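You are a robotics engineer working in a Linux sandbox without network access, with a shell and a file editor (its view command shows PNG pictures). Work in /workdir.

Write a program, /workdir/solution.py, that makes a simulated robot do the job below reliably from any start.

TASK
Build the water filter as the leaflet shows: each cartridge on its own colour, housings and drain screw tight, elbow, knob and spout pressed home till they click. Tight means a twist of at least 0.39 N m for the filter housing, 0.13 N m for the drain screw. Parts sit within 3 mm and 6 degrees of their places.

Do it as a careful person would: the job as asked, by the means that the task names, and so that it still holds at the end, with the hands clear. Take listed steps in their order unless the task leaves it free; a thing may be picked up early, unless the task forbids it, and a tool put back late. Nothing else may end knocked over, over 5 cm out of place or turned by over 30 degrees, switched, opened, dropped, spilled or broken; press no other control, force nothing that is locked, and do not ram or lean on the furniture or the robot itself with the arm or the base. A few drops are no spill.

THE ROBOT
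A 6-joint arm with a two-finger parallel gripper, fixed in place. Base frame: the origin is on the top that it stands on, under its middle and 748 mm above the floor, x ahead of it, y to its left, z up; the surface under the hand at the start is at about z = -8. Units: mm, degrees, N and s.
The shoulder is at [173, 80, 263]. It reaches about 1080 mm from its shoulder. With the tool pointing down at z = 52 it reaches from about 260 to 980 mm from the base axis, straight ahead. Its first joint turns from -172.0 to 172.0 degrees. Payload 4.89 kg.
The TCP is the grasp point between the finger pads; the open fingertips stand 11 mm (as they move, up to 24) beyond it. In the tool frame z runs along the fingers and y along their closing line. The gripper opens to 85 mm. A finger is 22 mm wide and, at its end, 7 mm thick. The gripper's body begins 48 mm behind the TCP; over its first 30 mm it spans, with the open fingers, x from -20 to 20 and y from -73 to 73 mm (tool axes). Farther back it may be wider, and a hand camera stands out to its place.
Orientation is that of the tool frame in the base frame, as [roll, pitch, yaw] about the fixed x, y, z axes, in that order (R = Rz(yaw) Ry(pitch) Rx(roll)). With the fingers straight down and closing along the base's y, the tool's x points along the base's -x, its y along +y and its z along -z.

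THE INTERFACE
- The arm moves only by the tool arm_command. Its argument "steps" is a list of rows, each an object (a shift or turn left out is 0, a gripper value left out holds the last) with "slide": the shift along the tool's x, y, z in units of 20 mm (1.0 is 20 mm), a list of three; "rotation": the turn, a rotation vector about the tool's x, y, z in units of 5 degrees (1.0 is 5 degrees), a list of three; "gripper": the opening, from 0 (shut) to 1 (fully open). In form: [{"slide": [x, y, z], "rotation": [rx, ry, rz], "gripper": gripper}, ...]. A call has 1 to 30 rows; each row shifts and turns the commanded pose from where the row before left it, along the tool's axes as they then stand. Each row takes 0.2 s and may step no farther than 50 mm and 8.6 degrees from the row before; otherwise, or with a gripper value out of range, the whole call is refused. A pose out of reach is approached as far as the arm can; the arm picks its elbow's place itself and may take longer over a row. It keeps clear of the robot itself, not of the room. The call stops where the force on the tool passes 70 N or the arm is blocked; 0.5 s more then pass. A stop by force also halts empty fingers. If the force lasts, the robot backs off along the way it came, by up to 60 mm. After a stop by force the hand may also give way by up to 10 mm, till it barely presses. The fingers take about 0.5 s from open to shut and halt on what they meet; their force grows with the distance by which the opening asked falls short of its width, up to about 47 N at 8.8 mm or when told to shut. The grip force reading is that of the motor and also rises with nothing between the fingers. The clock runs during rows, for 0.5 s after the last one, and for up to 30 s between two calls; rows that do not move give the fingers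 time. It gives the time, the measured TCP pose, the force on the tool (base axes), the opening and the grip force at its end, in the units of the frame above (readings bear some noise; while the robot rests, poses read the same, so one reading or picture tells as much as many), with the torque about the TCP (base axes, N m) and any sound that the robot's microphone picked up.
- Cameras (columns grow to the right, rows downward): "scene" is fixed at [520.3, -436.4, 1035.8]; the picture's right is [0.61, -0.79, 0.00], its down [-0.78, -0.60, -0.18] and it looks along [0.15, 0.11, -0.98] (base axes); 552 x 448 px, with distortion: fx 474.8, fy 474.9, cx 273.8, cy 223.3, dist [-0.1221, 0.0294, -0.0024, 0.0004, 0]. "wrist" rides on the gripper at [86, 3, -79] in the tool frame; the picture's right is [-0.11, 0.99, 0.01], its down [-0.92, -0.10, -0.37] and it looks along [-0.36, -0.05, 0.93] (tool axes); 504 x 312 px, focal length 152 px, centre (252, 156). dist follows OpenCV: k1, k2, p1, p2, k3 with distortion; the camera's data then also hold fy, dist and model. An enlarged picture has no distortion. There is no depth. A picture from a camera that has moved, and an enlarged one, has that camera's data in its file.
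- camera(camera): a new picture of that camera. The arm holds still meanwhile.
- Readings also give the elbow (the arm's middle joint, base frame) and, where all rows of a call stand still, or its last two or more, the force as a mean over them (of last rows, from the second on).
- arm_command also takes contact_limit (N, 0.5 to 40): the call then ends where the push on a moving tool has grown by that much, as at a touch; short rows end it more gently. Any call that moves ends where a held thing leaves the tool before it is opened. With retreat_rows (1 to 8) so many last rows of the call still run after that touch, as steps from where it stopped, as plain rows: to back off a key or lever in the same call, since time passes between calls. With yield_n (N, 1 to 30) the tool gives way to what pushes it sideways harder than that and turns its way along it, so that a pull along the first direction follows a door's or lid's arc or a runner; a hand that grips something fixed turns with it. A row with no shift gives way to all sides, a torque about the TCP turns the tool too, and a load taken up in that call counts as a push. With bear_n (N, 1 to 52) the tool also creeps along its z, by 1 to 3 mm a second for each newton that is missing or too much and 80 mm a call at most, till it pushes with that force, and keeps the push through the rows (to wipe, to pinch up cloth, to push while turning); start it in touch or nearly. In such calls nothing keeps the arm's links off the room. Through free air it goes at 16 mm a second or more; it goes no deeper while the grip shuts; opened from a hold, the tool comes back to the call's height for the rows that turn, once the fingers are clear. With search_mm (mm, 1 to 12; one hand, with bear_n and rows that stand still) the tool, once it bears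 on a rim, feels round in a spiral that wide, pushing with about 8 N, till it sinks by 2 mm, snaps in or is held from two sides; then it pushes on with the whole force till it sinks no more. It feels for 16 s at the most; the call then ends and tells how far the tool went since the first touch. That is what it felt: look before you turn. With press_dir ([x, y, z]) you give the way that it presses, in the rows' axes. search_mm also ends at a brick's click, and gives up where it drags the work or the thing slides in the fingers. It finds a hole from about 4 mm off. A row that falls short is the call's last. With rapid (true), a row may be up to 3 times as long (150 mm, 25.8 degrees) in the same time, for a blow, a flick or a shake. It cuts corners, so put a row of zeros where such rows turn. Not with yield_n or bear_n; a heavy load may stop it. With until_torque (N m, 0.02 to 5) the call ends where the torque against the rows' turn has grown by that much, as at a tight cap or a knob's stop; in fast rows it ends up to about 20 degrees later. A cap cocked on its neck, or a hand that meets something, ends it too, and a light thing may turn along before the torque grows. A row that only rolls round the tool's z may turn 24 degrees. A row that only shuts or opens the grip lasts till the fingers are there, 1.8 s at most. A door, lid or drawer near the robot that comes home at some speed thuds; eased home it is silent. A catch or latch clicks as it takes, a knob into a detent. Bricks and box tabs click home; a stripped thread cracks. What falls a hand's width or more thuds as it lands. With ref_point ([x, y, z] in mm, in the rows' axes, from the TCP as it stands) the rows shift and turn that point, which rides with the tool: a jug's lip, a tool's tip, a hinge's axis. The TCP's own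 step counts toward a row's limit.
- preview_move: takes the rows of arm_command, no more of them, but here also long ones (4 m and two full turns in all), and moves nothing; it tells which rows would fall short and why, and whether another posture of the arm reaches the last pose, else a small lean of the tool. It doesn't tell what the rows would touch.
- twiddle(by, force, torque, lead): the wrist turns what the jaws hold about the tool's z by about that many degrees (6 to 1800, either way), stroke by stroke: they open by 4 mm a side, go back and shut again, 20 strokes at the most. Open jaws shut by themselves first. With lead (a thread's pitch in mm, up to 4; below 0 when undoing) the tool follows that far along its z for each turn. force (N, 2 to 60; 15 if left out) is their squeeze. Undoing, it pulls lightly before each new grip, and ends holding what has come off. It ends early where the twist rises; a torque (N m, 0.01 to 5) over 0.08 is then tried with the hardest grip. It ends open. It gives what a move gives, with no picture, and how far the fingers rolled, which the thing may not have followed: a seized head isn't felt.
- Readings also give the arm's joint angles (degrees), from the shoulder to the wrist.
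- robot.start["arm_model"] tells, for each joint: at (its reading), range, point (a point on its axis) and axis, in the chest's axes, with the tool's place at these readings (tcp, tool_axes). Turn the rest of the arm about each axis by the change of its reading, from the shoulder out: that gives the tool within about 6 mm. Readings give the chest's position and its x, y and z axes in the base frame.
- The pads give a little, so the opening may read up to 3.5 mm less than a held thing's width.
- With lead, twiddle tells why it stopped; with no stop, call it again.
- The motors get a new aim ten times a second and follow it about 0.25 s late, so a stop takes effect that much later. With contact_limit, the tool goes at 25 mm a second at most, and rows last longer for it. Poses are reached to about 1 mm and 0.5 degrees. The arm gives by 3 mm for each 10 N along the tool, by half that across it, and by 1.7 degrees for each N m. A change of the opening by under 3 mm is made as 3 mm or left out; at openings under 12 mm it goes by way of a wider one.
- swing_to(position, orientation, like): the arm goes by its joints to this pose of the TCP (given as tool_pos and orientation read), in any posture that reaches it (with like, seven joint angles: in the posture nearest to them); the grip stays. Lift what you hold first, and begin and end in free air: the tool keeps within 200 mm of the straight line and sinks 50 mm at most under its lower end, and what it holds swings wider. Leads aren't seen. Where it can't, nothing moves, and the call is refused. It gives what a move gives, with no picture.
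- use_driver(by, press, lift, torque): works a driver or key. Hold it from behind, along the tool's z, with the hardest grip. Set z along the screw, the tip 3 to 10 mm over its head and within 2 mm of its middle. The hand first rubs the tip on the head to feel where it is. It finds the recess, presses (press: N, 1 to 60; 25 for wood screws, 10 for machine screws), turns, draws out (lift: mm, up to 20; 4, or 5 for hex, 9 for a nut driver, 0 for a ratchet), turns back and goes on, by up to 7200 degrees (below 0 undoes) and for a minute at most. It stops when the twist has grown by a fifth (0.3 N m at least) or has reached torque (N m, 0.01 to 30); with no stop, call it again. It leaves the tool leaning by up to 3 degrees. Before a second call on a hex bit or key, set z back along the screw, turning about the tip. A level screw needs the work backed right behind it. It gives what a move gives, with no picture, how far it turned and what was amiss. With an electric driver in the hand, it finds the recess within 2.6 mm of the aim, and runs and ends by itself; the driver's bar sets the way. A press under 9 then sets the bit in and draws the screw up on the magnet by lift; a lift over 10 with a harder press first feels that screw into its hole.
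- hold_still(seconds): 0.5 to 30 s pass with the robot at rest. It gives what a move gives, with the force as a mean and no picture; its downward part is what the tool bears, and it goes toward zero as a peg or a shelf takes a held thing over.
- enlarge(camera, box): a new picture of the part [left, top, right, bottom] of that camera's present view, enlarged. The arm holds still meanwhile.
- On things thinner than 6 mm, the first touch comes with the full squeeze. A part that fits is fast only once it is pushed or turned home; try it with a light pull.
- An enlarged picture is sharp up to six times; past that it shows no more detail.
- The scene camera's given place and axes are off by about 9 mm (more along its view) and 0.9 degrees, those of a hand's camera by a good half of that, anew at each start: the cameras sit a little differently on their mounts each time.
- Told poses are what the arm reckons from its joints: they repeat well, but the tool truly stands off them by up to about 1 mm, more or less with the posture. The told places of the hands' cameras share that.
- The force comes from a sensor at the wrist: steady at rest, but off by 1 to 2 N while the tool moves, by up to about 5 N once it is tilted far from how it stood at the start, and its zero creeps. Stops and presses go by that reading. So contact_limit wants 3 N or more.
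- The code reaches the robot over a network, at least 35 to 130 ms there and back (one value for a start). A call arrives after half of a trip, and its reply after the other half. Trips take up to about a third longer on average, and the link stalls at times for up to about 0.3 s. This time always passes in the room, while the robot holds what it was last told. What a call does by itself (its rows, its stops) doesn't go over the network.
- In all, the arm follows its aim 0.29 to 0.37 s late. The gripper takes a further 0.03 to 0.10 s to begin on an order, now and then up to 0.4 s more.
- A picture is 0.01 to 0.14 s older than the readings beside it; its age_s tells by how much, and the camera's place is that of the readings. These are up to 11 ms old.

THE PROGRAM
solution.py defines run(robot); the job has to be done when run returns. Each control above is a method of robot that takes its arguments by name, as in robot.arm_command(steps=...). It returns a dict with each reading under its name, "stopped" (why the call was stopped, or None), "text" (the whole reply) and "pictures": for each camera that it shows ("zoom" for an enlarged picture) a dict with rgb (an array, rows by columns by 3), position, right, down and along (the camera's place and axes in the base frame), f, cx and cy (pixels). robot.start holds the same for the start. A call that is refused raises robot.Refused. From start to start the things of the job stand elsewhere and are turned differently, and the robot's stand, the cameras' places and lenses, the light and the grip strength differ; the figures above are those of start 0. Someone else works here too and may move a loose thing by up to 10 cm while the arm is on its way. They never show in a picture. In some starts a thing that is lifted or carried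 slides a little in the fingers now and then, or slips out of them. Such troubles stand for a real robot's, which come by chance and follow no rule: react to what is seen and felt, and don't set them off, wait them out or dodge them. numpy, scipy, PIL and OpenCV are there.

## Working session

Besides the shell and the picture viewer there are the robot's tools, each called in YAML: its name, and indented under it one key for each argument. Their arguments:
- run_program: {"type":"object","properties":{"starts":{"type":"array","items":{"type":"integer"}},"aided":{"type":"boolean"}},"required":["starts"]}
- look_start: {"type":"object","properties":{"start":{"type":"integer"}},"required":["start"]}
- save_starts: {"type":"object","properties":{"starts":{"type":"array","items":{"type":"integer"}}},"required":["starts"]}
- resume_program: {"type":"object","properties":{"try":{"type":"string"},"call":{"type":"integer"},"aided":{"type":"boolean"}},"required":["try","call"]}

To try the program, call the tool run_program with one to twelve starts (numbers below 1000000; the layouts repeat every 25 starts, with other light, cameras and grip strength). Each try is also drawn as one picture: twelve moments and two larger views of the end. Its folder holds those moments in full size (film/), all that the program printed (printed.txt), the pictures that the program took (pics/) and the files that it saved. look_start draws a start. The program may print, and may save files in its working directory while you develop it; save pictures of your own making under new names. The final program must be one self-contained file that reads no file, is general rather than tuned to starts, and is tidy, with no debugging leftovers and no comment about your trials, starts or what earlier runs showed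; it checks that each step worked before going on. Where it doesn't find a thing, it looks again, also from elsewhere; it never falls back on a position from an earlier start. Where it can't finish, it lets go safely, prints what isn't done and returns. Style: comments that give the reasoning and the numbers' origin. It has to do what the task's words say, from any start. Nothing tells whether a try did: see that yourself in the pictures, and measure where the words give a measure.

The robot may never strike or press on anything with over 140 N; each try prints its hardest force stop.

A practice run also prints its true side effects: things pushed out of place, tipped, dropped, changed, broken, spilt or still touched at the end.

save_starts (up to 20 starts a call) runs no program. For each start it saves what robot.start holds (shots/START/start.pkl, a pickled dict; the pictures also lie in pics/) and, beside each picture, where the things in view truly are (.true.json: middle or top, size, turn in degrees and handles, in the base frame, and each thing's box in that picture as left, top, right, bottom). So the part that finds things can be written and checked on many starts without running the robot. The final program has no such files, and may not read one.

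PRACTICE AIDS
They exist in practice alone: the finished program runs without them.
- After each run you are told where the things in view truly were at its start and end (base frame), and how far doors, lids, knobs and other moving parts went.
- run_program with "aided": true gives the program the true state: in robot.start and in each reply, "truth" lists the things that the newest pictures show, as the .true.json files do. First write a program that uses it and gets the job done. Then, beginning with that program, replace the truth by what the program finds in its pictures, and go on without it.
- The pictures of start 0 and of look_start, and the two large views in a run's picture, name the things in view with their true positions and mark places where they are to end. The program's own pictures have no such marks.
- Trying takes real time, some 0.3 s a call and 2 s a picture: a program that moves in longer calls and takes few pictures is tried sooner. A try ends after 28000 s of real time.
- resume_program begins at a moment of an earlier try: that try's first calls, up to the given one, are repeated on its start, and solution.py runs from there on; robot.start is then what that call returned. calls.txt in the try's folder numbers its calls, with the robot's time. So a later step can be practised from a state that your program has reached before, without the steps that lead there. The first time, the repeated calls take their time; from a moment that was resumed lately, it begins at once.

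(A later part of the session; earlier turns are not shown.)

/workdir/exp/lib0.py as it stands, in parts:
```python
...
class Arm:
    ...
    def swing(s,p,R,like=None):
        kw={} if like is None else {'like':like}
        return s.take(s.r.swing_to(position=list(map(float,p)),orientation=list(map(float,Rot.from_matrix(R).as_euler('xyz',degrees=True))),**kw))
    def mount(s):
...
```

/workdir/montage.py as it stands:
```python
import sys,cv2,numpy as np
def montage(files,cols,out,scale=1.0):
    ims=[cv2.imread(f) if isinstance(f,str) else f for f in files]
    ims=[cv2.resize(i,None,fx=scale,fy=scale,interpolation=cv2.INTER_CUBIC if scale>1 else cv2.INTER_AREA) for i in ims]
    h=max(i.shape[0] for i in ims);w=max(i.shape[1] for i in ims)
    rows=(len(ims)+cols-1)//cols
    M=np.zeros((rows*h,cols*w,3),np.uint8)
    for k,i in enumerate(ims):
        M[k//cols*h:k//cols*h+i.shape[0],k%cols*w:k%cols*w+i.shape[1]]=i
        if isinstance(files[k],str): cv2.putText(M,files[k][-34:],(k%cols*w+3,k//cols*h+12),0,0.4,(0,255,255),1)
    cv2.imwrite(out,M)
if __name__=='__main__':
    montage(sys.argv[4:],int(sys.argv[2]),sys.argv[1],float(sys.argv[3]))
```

run_program:
  starts: [0]

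```text
start 0: the program ran to its end; ended at 140 s after 130 calls; force stops 0; side effects: none; picture: runs/005_start0/film.png
truly, at the start (base frame, mm): filter base middle [732.0, -354.0, 17.0], turned -43.0 degrees; seal ring middle [530.0, -347.0, 7.0], turned 141.0 degrees; core tube middle [856.0, -679.0, 52.0], turned -34.0 degrees; sediment cartridge middle [529.0, -32.0, 40.0], turned -97.0 degrees; seal ring middle [577.0, -432.0, 7.0], turned 115.0 degrees; core tube middle [900.0, -621.0, 52.0], turned 95.0 degrees; carbon cartridge middle [466.0, -232.0, 40.0], turned 50.0 degrees; seal ring middle [634.0, -506.0, 7.0], turned 124.0 degrees; core tube middle [945.0, -563.0, 52.0], turned -8.0 degrees; resin cartridge middle [671.0, -160.0, 40.0], turned -80.0 degrees; filter housing middle [594.0, -202.0, 22.0], turned -141.0 degrees; filter housing middle [360.0, -251.0, 21.0], turned -91.0 degrees; filter housing middle [807.0, -218.0, 22.0], turned 110.0 degrees; inlet elbow middle [666.0, -592.0, 0.0], turned 105.0 degrees; drain screw middle [491.0, -467.0, 5.0], turned -41.0 degrees; flow knob middle [593.0, -673.0, 7.0], turned 101.0 degrees
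truly, at the end (base frame, mm): filter base middle [732.0, -354.0, 17.0], turned -43.0 degrees; seal ring middle [530.0, -347.0, 7.0], turned 141.0 degrees; core tube middle [856.0, -679.0, 52.0], turned -34.0 degrees; sediment cartridge middle [529.0, -32.0, 40.0], turned -97.0 degrees; core tube middle [900.0, -621.0, 52.0], turned 95.0 degrees; carbon cartridge middle [466.0, -232.0, 40.0], turned 50.0 degrees; seal ring middle [634.0, -506.0, 7.0], turned 124.0 degrees; core tube middle [945.0, -563.0, 52.0], turned -8.0 degrees; resin cartridge middle [671.0, -160.0, 40.0], turned -80.0 degrees; filter housing middle [594.0, -202.0, 22.0], turned -141.0 degrees; filter housing middle [360.0, -251.0, 21.0], turned -91.0 degrees; filter housing middle [807.0, -218.0, 22.0], turned 110.0 degrees; inlet elbow middle [666.0, -592.0, 0.0], turned 105.0 degrees; flow knob middle [593.0, -673.0, 7.0], turned 101.0 degrees; filter spout middle [984.0, -475.0, 72.0], turned 98.0 degrees; filter parts block middle [889.0, -566.0, 1.0], turned -37.0 degrees
6 -439.08  172.51] err [-0.46 -0.22 -0.01] [0.23 0.2  0.09] F [-1.   0.3  0.9] w 85.2  
move [ 629.52 -696.27  168.5 ] err [-3.12  5.27 -0.9 ] [-0.17 -0.9   0.9 ] F [-0.2  0.1  0.3] w 85.2  
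move [ 550.13 -682.59  168.33] err [ 0.37 -0.21  0.97] [0.04 0.3  0.09] F [ 1.2  0.1 -0.2] w 85.2  
move [ 603.66 -645.08  171.51] err [-0.46 -0.12  0.19] [ 0.07  0.2  -0.09] F [-1.5  1.1  1.1] w 85.2  
move [ 702.52 -615.27  161.5 ] err [0.18 0.47 0.2 ] [ 0.22 -0.1  -0.2 ] F [-0.9  0.   0.9] w 85.2  
move [ 623.13 -601.59  161.33] err [-0.43 -0.31  0.07] [ 0.17 -0.1   0.36] F [ 1.  -0.1 -0.8] w 85.2  
move [ 676.66 -564.08  164.51] err [-0.46  0.28 -0.31] [ 0.07  0.2  -0.09] F [-1.5  0.4  1. ] w 85.2  
move [ 676.2 -563.8  314.2] err [-0.1  0.4  0.7] [-0.13  0.1  -0.09] F [-1.   0.2  0.6] w 85.2  
move [ 657.08 -229.95  224.76] err [ 0.82  0.05 -1.26] [ 0.4  0.  -0. ] F [-0.5 -0.1  0. ] w 85.2  
move [ 559.95 -221.    232.59] err [-0.25 -0.2  -0.19] [ 0.23 -0.3   0.1 ] F [1.3 0.2 0. ] w 85.2  
move [ 601.34 -163.7   232.59] err [-0.44 -0.1  -0.29] [ 0.17  0.3  -0.1 ] F [-1.   0.6  0.7] w 85.2  
move [ 423.08 -278.95  224.76] err [ 0.02 -0.15  0.44] [ 0.02 -0.2  -0.1 ] F [0.5 0.3 0. ] w 85.2  
move [ 325.95 -270.    232.59] err [ 0.45 -0.3   1.11] [-0.08  0.4  -0.29] F [ 0.6 -0.1 -0.5] w 85.2  
move [ 367.34 -212.7   232.59] err [0.06 0.2  0.21] [0.18 0.3  0.29] F [-1.1 -0.4  1. ] w 85.2  
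move [592.08 -59.95 252.76] err [-0.08  0.35 -0.96] [0.18 0.   0.1 ] F [ 0.1 -1.   0.4] w 85.2  
move [494.95 -51.   260.59] err [-0.85 -0.5   0.11] [-0.13 -0.1  -0.1 ] F [0.7 0.1 0.1] w 85.2  
move [536.34   6.3  260.59] err [ 0.16 -0.3  -0.19] [-0.03 -0.2  -0.1 ] F [-1.1  0.5  0.8] w 85.2  
move [ 529.08 -259.95  252.76] err [-0.28  0.15 -0.06] [-0.32 -0.2   0.1 ] F [ 0.1  0.3 -0.2] w 85.2  
move [ 431.95 -251.    260.59] err [ 0.35 -0.    0.21] [ 0.1  0.2 -0. ] F [ 0.4  0.2 -0.1] w 85.2  
move [ 473.34 -193.7   260.59] err [-0.04  0.4   0.31] [-0.15  0.3  -0.19] F [-1.1  0.5  0.9] w 85.2  
move [ 650 -400  300] err [-0.5 -0.4 -0.3] [ 0.1  0.4 -0. ] F [-0.6  0.3 -0.3] w 85.2  
move [ 865.91 -543.03  280.74] err [-40.31  26.53   4.76] [0.12 1.4  0.1 ] F [-0.6  0.9  0.7] w 85.2  
move [ 888.13 -513.    277.09] err [-55.13  -2.8    6.21] [ -8.76   5.   -41.94] F [-0.3  0.2  0.1] w 85.2  
move [ 815.85 -570.42  271.62] err [0.15 0.22 0.38] [ 0.23 -0.1   0.09] F [ 0.8  0.5 -0.2] w 85.2  
move [ 780.36 -493.63  244.89] err [-0.76 -0.17  0.71] [-0.19 -0.1   0.16] F [0.  0.4 1.3] w 85.2
```

```bash
cd /workdir; ls runs/ runs/005*; cat runs/005_start0/printed.txt | head -24;  cat runs/005_start0/printed.txt | tail -8
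```

```text
runs/:
003_start0
004_start0
005_start0

runs/005_start0:
calls.txt
film
film.png
pics
printed.txt
shots.pkl
solution.py
[ 84.6   2.8 -78.9] [[-0.11 -0.92 -0.36]
 [ 0.99 -0.1  -0.05]
 [ 0.01 -0.37  0.93]]
move [ 550. -340.  250.] err [0.2 0.2 0. ] [-0.  -0.   0.1] F [-0.6 -0.3  0. ] w 85.2  
move [ 550. -340.  250.] err [ 0.   0.2 -0.3] [ 0.1 -0.1  0. ] F [-0.3 -0.3  0.1] w 85.2  
move [ 550. -340.  250.] err [ 0.   0.3 -0.3] [ 0.1 -0.1  0. ] F [-0.4 -0.2  0. ] w 85.2  
move [ 550. -340.  250.] err [ 0.2 -0.9  0.7] [-0.1  0.4  0. ] F [-0.1  0.3 -0.4] w 85.2  
move [ 550. -340.  250.] err [-0.8 -0.1 -0.5] [-0.  -0.1  0. ] F [-0.5  0.2 -0.1] w 85.2  
zero [-0.8 -0.1 -0.5]
zero [-0.8 -0.1 -0.5]
zero [-0.8 -0.1 -0.5]
[-0.8 -0.1 -0.5]
move [ 550. -340.  250.] err [0.2 0.8 0.3] [ 0.1 -0.1  0. ] F [-0.3  0.2 -0.5] w 85.2  
move [ 550.3 -340.   250. ] err [0.2 0.  0.5] [-0.  -0.1  0. ] F [-0.7  0.2 -0.7] w 85.2  
move [ 550.6 -340.   250. ] err [ 0.1 -0.1 -0.6] [-0.  -0.1  0. ] F [-0.2  0.1  0. ] w 85.2  
move [ 550.9 -340.   250. ] err [-0.2 -0.3  0.3] [-0.1  0.4  0. ] F [-0.2 -0.4 -0.1] w 85.2  
move [ 716.44 -331.27  235.04] err [0.26 0.57 0.56] [ 0.1 -0.   0. ] F [ 0.1  0.  -0.2] w 85.2  
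move [ 742.92 -336.46  216.44] err [ 0.78  0.26 -0.14] [-0.1  0.1 -0.3] F [0.1 0.4 0.1] w 85.2  
move [ 759.46 -351.89  235.04] err [-0.16 -0.81 -0.14] [-0.   0.1  0.2] F [-0.7  0.4 -0.3] w 85.2  
move [ 686.92 -365.9   231.47] err [-0.82  0.7  -0.17] [-0.07  0.2  -0.09] F [ 0.5  0.1 -0.3] w 85.2  
move [ 711.07 -412.1   206.86] err [ 0.63 -0.3   0.14] [0.06 0.1  0.09] F [ 1.  -0.6 -0.6] w 85.2  
move [ 657.28 -298.25  192.03] err [ 0.22  0.15 -0.13] [ 0.12  0.2  -0.18] F [0.3 0.  0.5] w 85.2  
move [ 711.35 -353.32  216.44] err [-1.05  0.12 -0.24] [ 0.2 -0.1  0.3] F [-0.5  0.8  0.2] w 85.2  
move [ 720.1  -378.84  235.04] err [ 0.4  -0.26 -0.14] [ 0.1 -0.2 -0.4] F [-0.2  0.2  0.1] w 85.2  
move [ 529.08 -259.95  252.76] err [-0.28  0.15 -0.06] [-0.32 -0.2   0.1 ] F [ 0.1  0.3 -0.2] w 85.2  
move [ 431.95 -251.    260.59] err [ 0.35 -0.    0.21] [ 0.1  0.2 -0. ] F [ 0.4  0.2 -0.1] w 85.2  
move [ 473.34 -193.7   260.59] err [-0.04  0.4   0.31] [-0.15  0.3  -0.19] F [-1.1  0.5  0.9] w 85.2  
move [ 650 -400  300] err [-0.5 -0.4 -0.3] [ 0.1  0.4 -0. ] F [-0.6  0.3 -0.3] w 85.2  
move [ 865.91 -543.03  280.74] err [-40.31  26.53   4.76] [0.12 1.4  0.1 ] F [-0.6  0.9  0.7] w 85.2  
move [ 888.13 -513.    277.09] err [-55.13  -2.8    6.21] [ -8.76   5.   -41.94] F [-0.3  0.2  0.1] w 85.2  
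move [ 815.85 -570.42  271.62] err [0.15 0.22 0.38] [ 0.23 -0.1   0.09] F [ 0.8  0.5 -0.2] w 85.2  
move [ 780.36 -493.63  244.89] err [-0.76 -0.17  0.71] [-0.19 -0.1   0.16] F [0.  0.4 1.3] w 85.2  
```

```bash
cd /workdir && python3 - <<'E'
import pickle,cv2
from montage import montage
S=pickle.load(open('runs/005_start0/shots.pkl','rb'))
print([(i,s['tag']) for i,s in enumerate(S) if s['tag']!='base'])
montage([S[i]['rgb'][...,::-1] for i in (33,34,35,36,37,40,43,44,49,52,55,58)],3,'tmp/m1.png')
montage([S[i]['rgb'][...,::-1] for i in (60,61,64,67,68,70)],3,'tmp/m2.png')
E
```

```text
[(33, 'boss'), (34, 'port'), (35, 'side'), (36, 'ring'), (37, 'ring'), (38, 'ring'), (39, 'screw'), (40, 'screw'), (41, 'screw'), (42, 'knob'), (43, 'knob'), (44, 'knob'), (45, 'elbow'), (46, 'elbow'), (47, 'elbow'), (48, 'housing'), (49, 'housing'), (50, 'housing'), (51, 'housing2'), (52, 'housing2'), (53, 'housing2'), (54, 'white'), (55, 'white'), (56, 'white'), (57, 'black'), (58, 'black'), (59, 'black'), (60, 'rack'), (61, 'spout'), (62, 'tube'), (63, 'rack'), (64, 'spout'), (65, 'tube'), (66, 'rack'), (67, 'spout'), (68, 'tube'), (69, 'rack'), (70, 'spout'), (71, 'tube')]
```

View /workdir/tmp/m1.png

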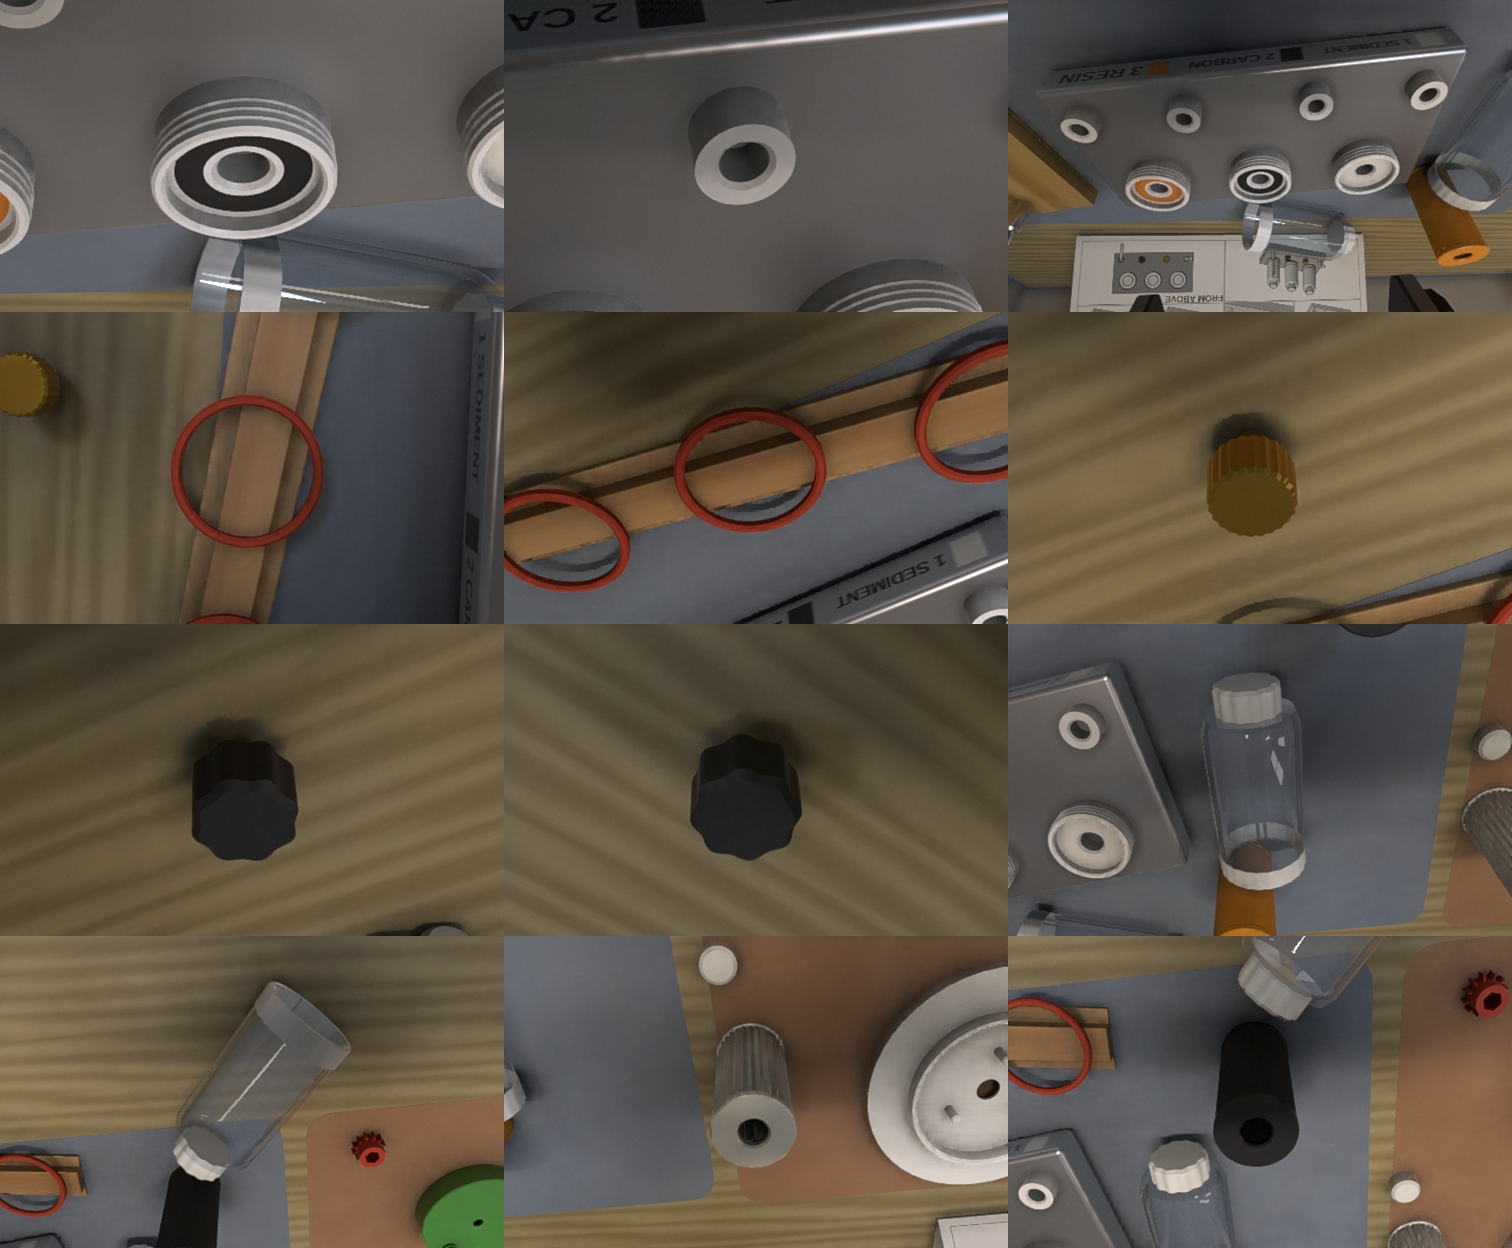

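View /workdir/tmp/m2.png

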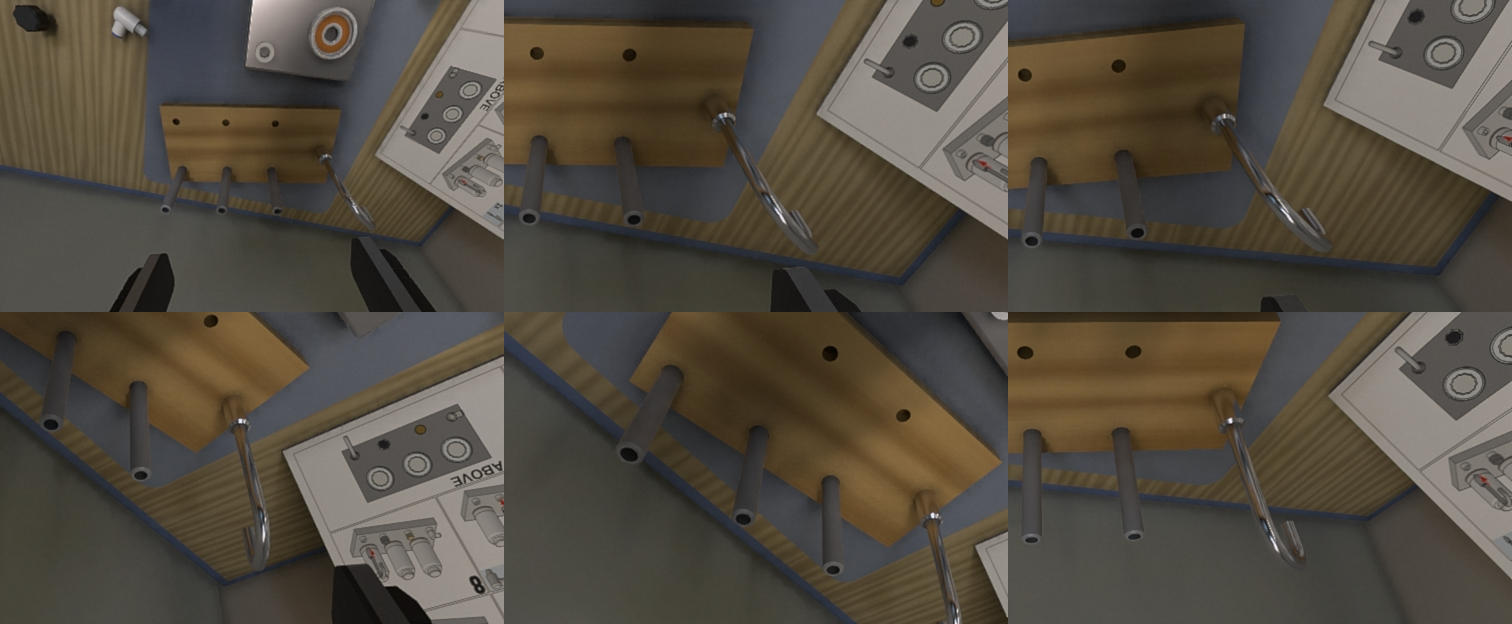

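```bash
cd /workdir && cat > exp/v0.py <<'E'
import numpy as np, cv2, pickle
from scipy.spatial.transform import Rotation as Rot
from scipy.optimize import least_squares
np.set_printoptions(precision=2,suppress=True,linewidth=200)
def rz(d): return Rot.from_euler('z',d,degrees=True).as_matrix()
class Shot:
    def __init__(s,pic,fix=np.zeros(6)):
        s.pic=pic; s.rgb=pic['rgb']; s.f=pic['f']; s.c=np.array([pic['cx'],pic['cy']])-0.5
        s.C0=np.array(pic['position'],float); s.A0=Rot.from_matrix(np.column_stack([pic['right'],pic['down'],pic['along']])).as_matrix()
        s.img=cv2.GaussianBlur(s.rgb.astype(np.float32),(0,0),0.7); s.set(fix)
    def set(s,fix):
        s.C=s.C0+s.A0@fix[:3]; s.A=s.A0@Rot.from_rotvec(np.radians(fix[3:6])).as_matrix(); s.k=1+(fix[6]/100 if len(fix)>6 else 0)
    def proj(s,P):
        c=(P-s.C)@s.A; return s.c+s.k*s.f*c[...,:2]/c[...,2:]
    def ray(s,uv):
        d=s.A@np.append((np.array(uv)-s.c)/s.f/s.k,1); return d/np.linalg.norm(d)
    def at(s,uv):
        uv=uv.astype(np.float32); return cv2.remap(s.img,uv[...,0],uv[...,1],cv2.INTER_CUBIC)
    def ortho(s,O,X,Y,w,h,res):
        u,v=np.meshgrid(np.arange(-w,w,res),np.arange(h,-h,-res))
        uv=s.proj(O+u[...,None]*X+v[...,None]*Y).astype(np.float32)
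        return cv2.remap(s.rgb,uv[...,0],uv[...,1],cv2.INTER_CUBIC)
def edges(s,P,T,reach):
    uv=s.proj(P); t=s.proj(P+0.1*T)-uv; t/=np.linalg.norm(t,axis=1)[:,None]; n=np.c_[t[:,1],-t[:,0]]
    px=s.f/np.mean((P-s.C)@s.A[:,2]); r=max(1.5,reach*px)
    o=np.arange(-np.ceil(r)-1,np.ceil(r)+1.01,0.5)
    pr=s.at(uv[:,None]+o[None,:,None]*n[:,None])
    g=np.linalg.norm(pr[:,2:]-pr[:,:-2],axis=2); oo=o[1:-1]
    pk=(g[:,1:-1]>=g[:,2:])&(g[:,1:-1]>g[:,:-2])
    sc=g[:,1:-1]*pk*np.exp(-0.5*(oo[1:-1]/r*1.5)**2); k=sc.argmax(1)+1; i=np.arange(len(k))
    a,b,c=g[i,k-1],g[i,k],g[i,k+1]
    d=oo[k]+0.5*0.5*(a-c)/np.minimum(a-2*b+c,-1e-6)
    ok=(sc.max(1)>6)&(uv>4).all(1)&(uv[:,0]<s.rgb.shape[1]-5)&(uv[:,1]<s.rgb.shape[0]-5)
    return uv+d[:,None]*n,n,ok,px
def grid(im,w,h,res,step=10):
    im=np.ascontiguousarray(im[...,::-1])
    for x in np.arange(-(w//step)*step,w,step):
        u=int(round((x+w)/res)); im[::4,u]=(0,255,0); cv2.putText(im,'%d'%x,(u+1,10),0,0.35,(0,255,255),1)
    for y in np.arange(-(h//step)*step+step,h,step):
        v=int(round((h-y)/res)); im[v,::4]=(0,255,0); cv2.putText(im,'%d'%y,(0,v-1),0,0.35,(0,255,255),1)
    return im
E
cat > exp/c1.py <<'E'
import sys; sys.path+=['.','exp']
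from v0 import *; from montage import montage
S=[Shot(p) for p in pickle.load(open('runs/005_start0/shots.pkl','rb'))]
R=rz(-43)
montage([grid(S[i].ortho(np.array([732,-354,36.]),R[:,0],R[:,1],160,90,0.4),160,90,0.4,20) for i in (0,6,18,21)],2,'tmp/m1.png')
E
python3 exp/c1.py
```

```text
(no output)
```

View /workdir/tmp/m1.png

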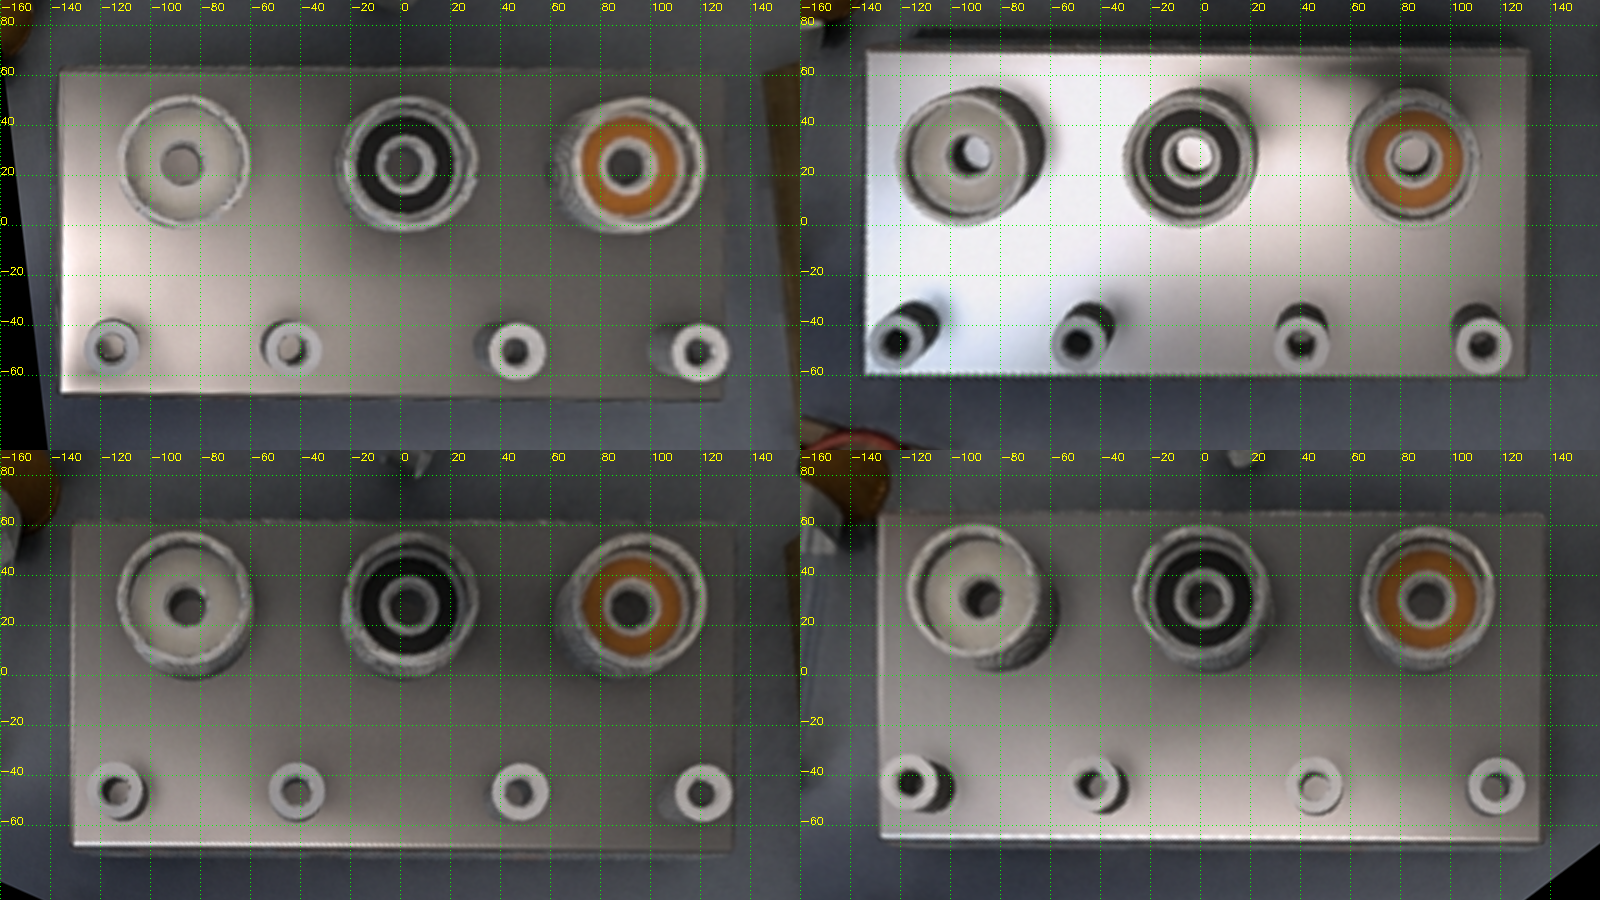

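```bash
cd /workdir && cat > exp/c2.py <<'E'
import sys; sys.path+=['.','exp']
from v0 import *; from montage import montage
S=[Shot(p) for p in pickle.load(open('runs/005_start0/shots.pkl','rb'))][:36]
a=np.linspace(0,2*np.pi,40,endpoint=False); U=np.c_[np.cos(a),np.sin(a),0*a]; V=np.c_[-np.sin(a),np.cos(a),0*a]
names='x y yaw bx zd ro ri px1 px2 py zp rp'.split()
g0=np.array([732,-354,-43,89,36,20,11.5,117,44,-75,36,11.])
def circles(g):
    x,y,yaw,bx,zd,ro,ri,p1,p2,py,zp,rp=g; R=rz(yaw); by=28
    L=[(0,by,zd,ro),(0,by,zd,ri),(bx,by,zd,ro),(bx,by,zd,ri)]+[(p,by+py,zp,rp) for p in(-p1,-p2,p2,p1)]
    P=np.concatenate([np.array(c[:3])+c[3]*U for c in L]); T=np.concatenate([V]*len(L))
    return P@R.T+[x,y,0],T@R.T
x=np.r_[np.zeros(7),g0]
def shift(s,P,T):
    best=(0,None)
    N=np.cross(T,[0,0,1])
    for dx in np.arange(-7,7.1,.7):
        for dy in np.arange(-7,7.1,.7):
            Q=P+[dx,dy,0]; pr=s.at(s.proj(np.stack([Q+0.8*N,Q-0.8*N])))
            sc=np.minimum(np.linalg.norm(pr[0]-pr[1],axis=1),40).sum()
            if sc>best[0]: best=(sc,Q)
    return best[1]
for it,reach in enumerate((1.5,1.5,1,0.8,0.8)):
    P,T=circles(x[7:]); M=[]
    for s in S:
        s.set(x[:7]); M.append(edges(s,shift(s,P,T) if it==0 else P,T,reach))
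    def res(x,split=False):
        P,T=circles(x[7:]); out=[]
        for s,(m,n,ok,px) in zip(S,M):
            s.set(x[:7]); out.append((((s.proj(P)-m)*n).sum(1)/px)[ok])
        return out if split else np.concatenate(out)
    x=least_squares(res,x,loss='cauchy',f_scale=1 if it==0 else 0.3).x
    print(np.median(abs(res(x))),x[:7],dict(zip(names,x[7:].round(2).tolist())))
print([round(float(np.median(abs(r))),2) for r in res(x,True)])
P,T=circles(x[7:])
for s,(m,n,ok,px) in zip(S,M):
    d=least_squares(lambda d:(((s.proj(P+[d[0],d[1],0])-m)*n).sum(1)/px)[ok],[0,0],loss='cauchy',f_scale=0.2)
    print(d.x,round(float(np.median(abs(d.fun))),2),end=' ; ')
np.save('tmp/fix0.npy',x)
E
python3 exp/c2.py
```

```text
0.13837520203919662 [ 1.79 -1.81 -0.97  0.01  0.29 -0.22 -0.65] {'x': 731.44, 'y': -354.12, 'yaw': -43.03, 'bx': 89.73, 'zd': 35.95, 'ro': 19.83, 'ri': 11.77, 'px1': 118.13, 'px2': 44.81, 'py': -74.94, 'zp': 36.93, 'rp': 11.17}
0.12851298098946584 [ 1.71 -1.77 -0.71  0.02  0.31 -0.3  -0.63] {'x': 731.42, 'y': -354.15, 'yaw': -42.97, 'bx': 89.66, 'zd': 35.88, 'ro': 19.83, 'ri': 11.77, 'px1': 118.03, 'px2': 44.79, 'py': -74.82, 'zp': 36.93, 'rp': 11.17}
0.1286615029170789 [ 1.72 -1.76 -0.76  0.02  0.31 -0.31 -0.64] {'x': 731.42, 'y': -354.14, 'yaw': -42.96, 'bx': 89.68, 'zd': 35.88, 'ro': 19.83, 'ri': 11.77, 'px1': 118.05, 'px2': 44.8, 'py': -74.83, 'zp': 36.93, 'rp': 11.17}
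0.12830521703028513 [ 1.73 -1.76 -0.74  0.02  0.3  -0.31 -0.63] {'x': 731.42, 'y': -354.14, 'yaw': -42.97, 'bx': 89.68, 'zd': 35.87, 'ro': 19.83, 'ri': 11.77, 'px1': 118.04, 'px2': 44.8, 'py': -74.83, 'zp': 36.93, 'rp': 11.17}
0.1283093859329373 [ 1.73 -1.76 -0.77  0.02  0.31 -0.31 -0.64] {'x': 731.42, 'y': -354.14, 'yaw': -42.96, 'bx': 89.68, 'zd': 35.87, 'ro': 19.83, 'ri': 11.77, 'px1': 118.05, 'px2': 44.81, 'py': -74.83, 'zp': 36.93, 'rp': 11.17}
[0.16, 0.08, 0.06, 0.16, 0.11, 0.09, 0.28, 0.28, 0.21, 0.14, 0.14, 0.1, 0.11, 0.1, 0.07, 0.22, 0.13, 0.13, 0.13, 0.07, 0.07, 0.16, 0.14, 0.12, 0.19, 0.11, 0.08, 0.13, 0.18, 0.19, 0.16, 0.06, 0.08, 0.14, 0.06, 0.13]
[-0.08  0.07] 0.15 ; [-0.08  0.06] 0.05 ; [ 0.03 -0.03] 0.06 ; [-0.15  0.12] 0.12 ; [-0.14  0.  ] 0.07 ; [-0.13 -0.03] 0.08 ; [ 0.32 -0.11] 0.16 ; [ 0.37 -0.09] 0.11 ; [ 0.26 -0.14] 0.09 ; [-0.01  0.1 ] 0.13 ; [-0.08  0.17] 0.08 ; [-0.1  0.1] 0.08 ; [0.09 0.06] 0.11 ; [ 0.09 -0.08] 0.07 ; [ 0.04 -0.04] 0.07 ; [-0.1  -0.08] 0.21 ; [-0.06 -0.16] 0.07 ; [ 0.06 -0.21] 0.08 ; [-0.02  0.03] 0.13 ; [0.04 0.06] 0.06 ; [0.07 0.07] 0.06 ; [ 0.01 -0.15] 0.13 ; [-0.03 -0.21] 0.07 ; [ 0.02 -0.18] 0.08 ; [-0.15  0.13] 0.14 ; [-0.06 -0.02] 0.1 ; [-0.1   0.07] 0.06 ; [0.09 0.02] 0.13 ; [0.11 0.25] 0.06 ; [0.18 0.22] 0.09 ; [-0.19  0.06] 0.14 ; [ 0.03 -0.04] 0.06 ; [ 0.07 -0.05] 0.06 ; [-0.2  0.2] 0.08 ; [-0.07  0.08] 0.05 ; [-0.11  0.03] 0.11 ; 
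```

```bash
cd /workdir && mkdir -p src && cat > src/a_geometry.py <<'E'
import itertools

import cv2
import numpy as np
from scipy import ndimage
from scipy.optimize import least_squares
from scipy.spatial.transform import Rotation

# --------------------------------------------------------------------------------------------------
# Geometry. Lengths are in mm and angles in degrees throughout.
# --------------------------------------------------------------------------------------------------

EX, EY, UP = np.eye(3)


def unit(v):
    v = np.asarray(v, float)
    return v / np.maximum(np.linalg.norm(v, axis=-1, keepdims=True), 1e-9)


def dist(a, b):
    return float(np.linalg.norm(np.subtract(a, b)))


def turn(vector):
    """The rotation matrix of a rotation vector."""
    return cv2.Rodrigues(np.radians(np.asarray(vector, float)))[0]


def turn_vector(matrix):
    return np.degrees(Rotation.from_matrix(matrix).as_rotvec())


def level(angle):
    """The level unit vector with that heading."""
    return np.array([np.cos(np.radians(angle)), np.sin(np.radians(angle)), 0.0])


def heading(v):
    return float(np.degrees(np.arctan2(v[1], v[0])))


def wrap(angle):
    return (angle + 180.0) % 360.0 - 180.0


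def angle_between(a, b):
    return float(np.degrees(np.arccos(np.clip(unit(a) @ unit(b), -1, 1))))


def swing_onto(a, b):
    """The least rotation that takes direction a to direction b."""
    return turn(unit(np.cross(a, b)) * angle_between(a, b))


def across(axis):
    """Two unit vectors square to the axis and to each other."""
    u = unit(np.cross(axis, EX if abs(axis[0]) < 0.9 else EY))
    return u, np.cross(axis, u)


class Pose:
    """A frame: its origin p, and its axes as the columns of R."""

    def __init__(self, p=(0, 0, 0), R=np.eye(3)):
        self.p, self.R = np.array(p, float), np.array(R, float)
        self.x, self.y, self.z = self.R.T

    def __matmul__(self, other):
        if isinstance(other, Pose):
            return Pose(self @ other.p, self.R @ other.R)
        return np.asarray(other) @ self.R.T + self.p

    def inverse(self):
        return Pose(-self.R.T @ self.p, self.R.T)

    def local(self, points):
        return (np.asarray(points) - self.p) @ self.R

    def shifted(self, by):
        return Pose(self.p + by, self.R)

    def turned(self, matrix, about=None):
        about = self.p if about is None else about
        return Pose(about + matrix @ (self.p - about), matrix @ self.R)

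    def toward(self, other, share):
        return Pose(self.p + share * (other.p - self.p),
                    self.R @ turn(share * turn_vector(self.R.T @ other.R)))

    def angle_to(self, other):
        return float(np.degrees(np.arccos(np.clip((np.sum(self.R * other.R) - 1) / 2, -1, 1))))


class Rod:
    """A cylinder or cone from a to b, which may have a bore. rims: which of its ends show a line."""

    def __init__(self, a, b, radius, end_radius=None, bore=0.0, rims=(0, 1)):
        self.a, self.b = (v * UP if np.isscalar(v) else np.array(v, float) for v in (a, b))
        self.radii = np.array([radius, radius if end_radius is None else end_radius], float)
        self.bore, self.rims = bore, rims
        self.length, self.axis = dist(self.a, self.b), unit(self.b - self.a)
        self.middle = (self.a + self.b) / 2
        self.reach = float(np.hypot(self.length / 2, self.radii.max()))

    def placed(self, pose, scale=1.0):
        return Rod(pose @ (self.a * scale), pose @ (self.b * scale), *self.radii * scale,
                   self.bore * scale, self.rims)

    def distance(self, points):
        """How far the points are from the solid; below zero inside it."""
        d = points - self.a
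        t = d @ self.axis
        r = np.sqrt(np.maximum(np.einsum('...i,...i', d, d) - t * t, 0))
        radial = r - self.radii[0] - np.diff(self.radii) * np.clip(t / self.length, 0, 1)
        if self.bore:
            radial = np.maximum(radial, self.bore - r)
        axial = np.abs(t - self.length / 2) - self.length / 2
        return (np.hypot(np.maximum(radial, 0), np.maximum(axial, 0))
                + np.minimum(np.maximum(radial, axial), 0))

    def circle(self, share, radius, spacing):
        """Points round the axis at that share of the length, and their outward directions."""
        u, v = across(self.axis)
        angles = np.linspace(0, 2 * np.pi, max(6, int(2 * np.pi * radius / spacing)), endpoint=False)
        out = np.outer(np.cos(angles), u) + np.outer(np.sin(angles), v)
        return self.a + share * (self.b - self.a) + radius * out, out

    def lines(self, eye, spacing):
        """Points and tangents of its rims and of its two flanks as seen from the eye."""
        for end in self.rims:
            for radius in filter(None, (self.radii[end], self.bore)):
                points, out = self.circle(end, radius, spacing)
                yield points, np.cross(self.axis, out)
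        height = (eye - self.a) @ self.axis
        aside = eye - self.a - height * self.axis
        slope = (self.radii[1] - self.radii[0]) / self.length
        cosine = (self.radii[0] + slope * height) / max(np.linalg.norm(aside), 1e-6)
        if abs(cosine) < 1:
            # A foreshortened flank gets fewer points, so that it counts as much as it shows.
            shown = self.length * np.linalg.norm(aside) / dist(eye, self.a)
            count = max(1, round(shown / spacing))
            shares = (np.arange(count)[:, None] + 0.5) / count
            for sine in np.sqrt(1 - cosine ** 2) * np.array([-1, 1]):
                out = cosine * unit(aside) + sine * np.cross(self.axis, unit(aside))
                first, last = self.a + self.radii[0] * out, self.b + self.radii[1] * out
                yield first + shares * (last - first), np.tile(unit(last - first), (count, 1))

    def skin(self, spacing):
        """Points spread over its mantle and its end faces."""
        shares = np.linspace(0, 1, int(self.length / spacing) + 2)
        rings = [(share, np.interp(share, (0, 1), self.radii)) for share in shares]
        rings += [(end, radius) for end in self.rims
                  for radius in np.arange(self.radii[end] - spacing, self.bore, -spacing)]
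        return np.concatenate([self.circle(*ring, spacing)[0] for ring in rings])


class Box:
    """A box between two corners that are given in a frame."""

    def __init__(self, pose, low, high):
        self.pose = Pose(pose @ (np.add(low, high) / 2), pose.R)
        self.half = np.abs(np.subtract(high, low)) / 2
        self.middle, self.reach = self.pose.p, float(np.linalg.norm(self.half))

    def distance(self, points):
        d = np.abs(self.pose.local(points)) - self.half
        return np.linalg.norm(np.maximum(d, 0), axis=-1) + np.minimum(d.max(axis=-1), 0)


class Shape:
    """A part's solid, made of rods, in the part's own frame."""

    def __init__(self, rods, scale=1.0):
        self.rods = [rod.placed(Pose(), scale) for rod in rods]

    def distance(self, points):
        return np.min([rod.distance(points) for rod in self.rods], axis=0)

    def in_sight(self, points, eye):
        """Which points of its surface the part doesn't hide itself."""
        steps = np.r_[0, np.geomspace(1, 120, 20)]
        rays = points[:, None] + unit(eye - points)[:, None] * steps[:, None]
        return self.distance(rays).min(axis=1) > -0.15

    def outline(self, eye, spacing):
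        lines = [line for rod in self.rods for line in rod.lines(eye, spacing)]
        points, tangents = (np.concatenate(column) for column in zip(*lines))
        seen = self.in_sight(points, eye)
        return points[seen], tangents[seen]

    def skin(self, spacing):
        return np.concatenate([rod.skin(spacing) for rod in self.rods])


E
cat > exp/m1.py <<'E'
import sys; sys.path+=['.','exp','src']
from v0 import *; from montage import montage
from a_geometry import *
def draw(s,shape,pose,size=None,out=420):
    P,T=shape.outline(pose.local(s.C),1.2); uv=s.proj(pose@P)
    c=(uv.min(0)+uv.max(0))/2; h=(uv.max(0)-uv.min(0)).max()*0.62; k=out/2/h
    M=np.array([[k,0,out/2-k*c[0]],[0,k,out/2-k*c[1]]])
    im=cv2.warpAffine(s.rgb[...,::-1],M,(out,out),flags=cv2.INTER_CUBIC)
    im=(255*(im/255.)**0.7).astype(np.uint8)
    for p in uv*k+M[:,2]: cv2.circle(im,tuple(np.round(p).astype(int).tolist()),0,(0,255,0),-1)
    return im
def measure(S,make,g0,fixed=(),reaches=(3,2,1.5,1,0.7,0.7)):
    names=[k for k in g0 if k not in fixed]; x=np.array([g0[k] for k in names],float); x0=x.copy()
    G=lambda x:make(**dict(g0,**dict(zip(names,x))))
    for reach in reaches:
        shape,pose=G(x); M=[]
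        def pts(shape,pose,s,base):
            out=[]
            for r,b in zip(shape.rods,base.rods):
                for (P,T),(Pb,Tb) in zip(r.lines(eye0[id(s)],1.),b.lines(eye0[id(s)],1.)):
                    if len(P)!=len(Pb): P,T=Pb,Tb
                    out.append((P,T))
            return [np.concatenate(c) for c in zip(*out)]
        eye0={id(s):pose.local(s.C) for s in S}; J=[];E=[]
        D=[G(x+1e-4*np.eye(len(x))[i]) for i in range(len(x))]
        for s in S:
            P,T=pts(shape,pose,s,shape); v=shape.in_sight(P,eye0[id(s)])
            m,n,ok,px=edges(s,pose@P,T@pose.R.T,reach); ok&=v
            f=lambda sh,po:(((s.proj(po@pts(sh,po,s,shape)[0])-m)*n).sum(1)/px)[ok]
            e=f(shape,pose); E.append(e); J.append(np.array([(f(*d)-e)/1e-4 for d in D]).T)
        J=np.concatenate(J);E=np.concatenate(E); d=0*x
        for _ in range(8):
            w=1/(1+((E+J@d)/(reach/3))**2); d=-np.linalg.solve(J.T@(J*w[:,None])+0.3*np.eye(len(x)),J.T@(w*E)+0.3*(x-x0))
        x=x+d
    print('inl %.2f'%np.mean(abs(E)<0.4),dict(zip(names,x.round(2).tolist())))
    return G(x)
def lying(x,y,z,yaw,pitch=0,roll=0): return Pose([x,y,z],turn(UP*yaw)@turn(EY*(90-pitch))@turn(UP*roll))
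E
cat > exp/m2.py <<'E'
import sys; sys.path+=['.','exp','src']
from m1 import *
fix=np.load('tmp/fix0.npy')[:7]; k=1.18
S=[Shot(p,fix) for p in pickle.load(open('runs/005_start0/shots.pkl','rb'))]
B=Pose([731.42,-354.14,-8],turn(UP*-42.96)); ims=[]
def go(name,idx,show,make,g,**kw):
    print(name,end=' '); sh,po=measure([S[i] for i in idx],make,g,**kw); ims.extend(draw(S[i],sh,po) for i in show)
go('boss',[33,16,17,13,14,28,29],[33],lambda z0,z1,r,b,r2,b2,z2:(Shape([Rod(z0,z1,r,bore=b),Rod(z0,z2,r2,bore=b2)],k),B@Pose([0,28,0])),dict(z0=26,z1=42.5,r=22,b=19.5,r2=10,b2=7,z2=37.2),reaches=(2,1,.7,.7))
go('port',[34,16,13,28],[34],lambda z0,z1,r,b,z2:(Shape([Rod(z0,z2,r,bore=b,rims=(0,)),Rod(z2-.01,z2,b+.01,bore=b,rims=(1,)),Rod(z2,z1,r,bore=r-.01,rims=(1,))],k),B@Pose([-44.81,28-74.83,0])),dict(z0=26,z1=38,r=9.5,b=5,z2=36.5),reaches=(2,1,.7,.7))
go('ring',[36,37,38],[37],lambda x,y,z,r,b,h:(Shape([Rod(0,h,r,bore=b)],k),Pose([x,y,z])),dict(x=577,y=-432,z=4.5,r=26,b=22.5,h=4.5))
go('screw',[39,40,41],[40],lambda x,y,z0,z1,r:(Shape([Rod(z0,z1,r)],k),Pose([x,y,-8])),dict(x=491,y=-467,z0=10,z1=23,r=10))
go('knob',[42,43,44],[43],lambda x,y,z0,z1,r:(Shape([Rod(z0,z1,r)],k),Pose([x,y,-8])),dict(x=593,y=-673,z0=12,z1=26,r=11.5))
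go('white',[54,55,56],[55],lambda x,y,h,r,b:(Shape([Rod(0,h,r,bore=b)],k),Pose([x,y,-8])),dict(x=529,y=-32,h=81.5,r=17.8,b=7))
go('black',[57,58,59],[58],lambda x,y,h,r,b:(Shape([Rod(0,h,r,bore=b)],k),Pose([x,y,-8])),dict(x=466,y=-232,h=81.5,r=17.8,b=7))
H=lambda x,y,z,yaw,pitch,c,r,n0,n1,rn:(Shape([Rod(0,c,r,bore=r-2),Rod(n0,n1,rn)],k),lying(x,y,z,yaw,pitch))
p=np.array([594,-202,22])-65*level(-141)
go('housing',[48,49,50],[48,50],H,dict(x=p[0],y=p[1],z=22,yaw=-141,pitch=0,c=11,r=25.4,n0=97,n1=110,rn=16),reaches=(8,6,4,3,2,1,1))
p=np.array([360,-251,22])-65*level(0)
go('housing2',[51,52,53],[51,53],H,dict(x=p[0],y=p[1],z=22,yaw=0,pitch=0,c=11,r=25.4,n0=97,n1=110,rn=16),reaches=(8,6,4,3,2,1,1))
go('tube',[62,65,68,71],[68],lambda x,y,z,r,b:(Shape([Rod(12,95,r,bore=b,rims=(1,))],k),Pose([x,y,z])),dict(x=900,y=-621,z=-4,r=6,b=3.5))
montage(ims,4,'tmp/m1.png')
montage([grid(S[45].ortho(np.array([666,-592,1.]),EX,EY,35,35,0.15),35,35,0.15,10)]+[grid(S[i].ortho(np.array([889,-566,10.]),level(53),level(143),160,80,0.5),160,80,0.5,20) for i in (60,66)]+[grid(S[i].ortho(np.array([984,-475,70.]),level(8),UP,60,90,0.35),60,90,0.35,10) for i in (64,67,70)],3,'tmp/m2.png')
E
python3 exp/m2.py
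```

```text
boss inl 0.77 {'z0': 26.72, 'z1': 41.86, 'r': 22.42, 'b': 19.12, 'r2': 9.95, 'b2': 6.51, 'z2': 37.27}
port inl 0.97 {'z0': 26.61, 'z1': 38.13, 'r': 9.43, 'b': 4.68, 'z2': 37.0}
ring inl 0.93 {'x': 577.62, 'y': -431.36, 'z': 5.37, 'r': 26.35, 'b': 22.8, 'h': 2.42}
screw inl 0.86 {'x': 491.69, 'y': -466.27, 'z0': 9.88, 'z1': 21.66, 'r': 10.0}
knob inl 0.67 {'x': 592.94, 'y': -672.26, 'z0': 11.06, 'z1': 24.25, 'r': 12.08}
white inl 0.73 {'x': 528.63, 'y': -31.14, 'h': 80.64, 'r': 18.42, 'b': 6.72}
black inl 0.65 {'x': 465.74, 'y': -232.07, 'h': 81.3, 'r': 18.09, 'b': 7.59}
housing inl 0.69 {'x': 645.1, 'y': -160.67, 'z': 20.92, 'yaw': -141.42, 'pitch': -0.1, 'c': 12.49, 'r': 26.43, 'n0': 96.5, 'n1': 109.96, 'rn': 16.5}
housing2 inl 0.65 {'x': 294.68, 'y': -249.01, 'z': 20.22, 'yaw': -1.26, 'pitch': 0.08, 'c': 12.63, 'r': 26.51, 'n0': 96.96, 'n1': 109.61, 'rn': 16.69}
tube inl 0.76 {'x': 900.88, 'y': -620.62, 'z': -4.35, 'r': 6.2, 'b': 3.75}
```

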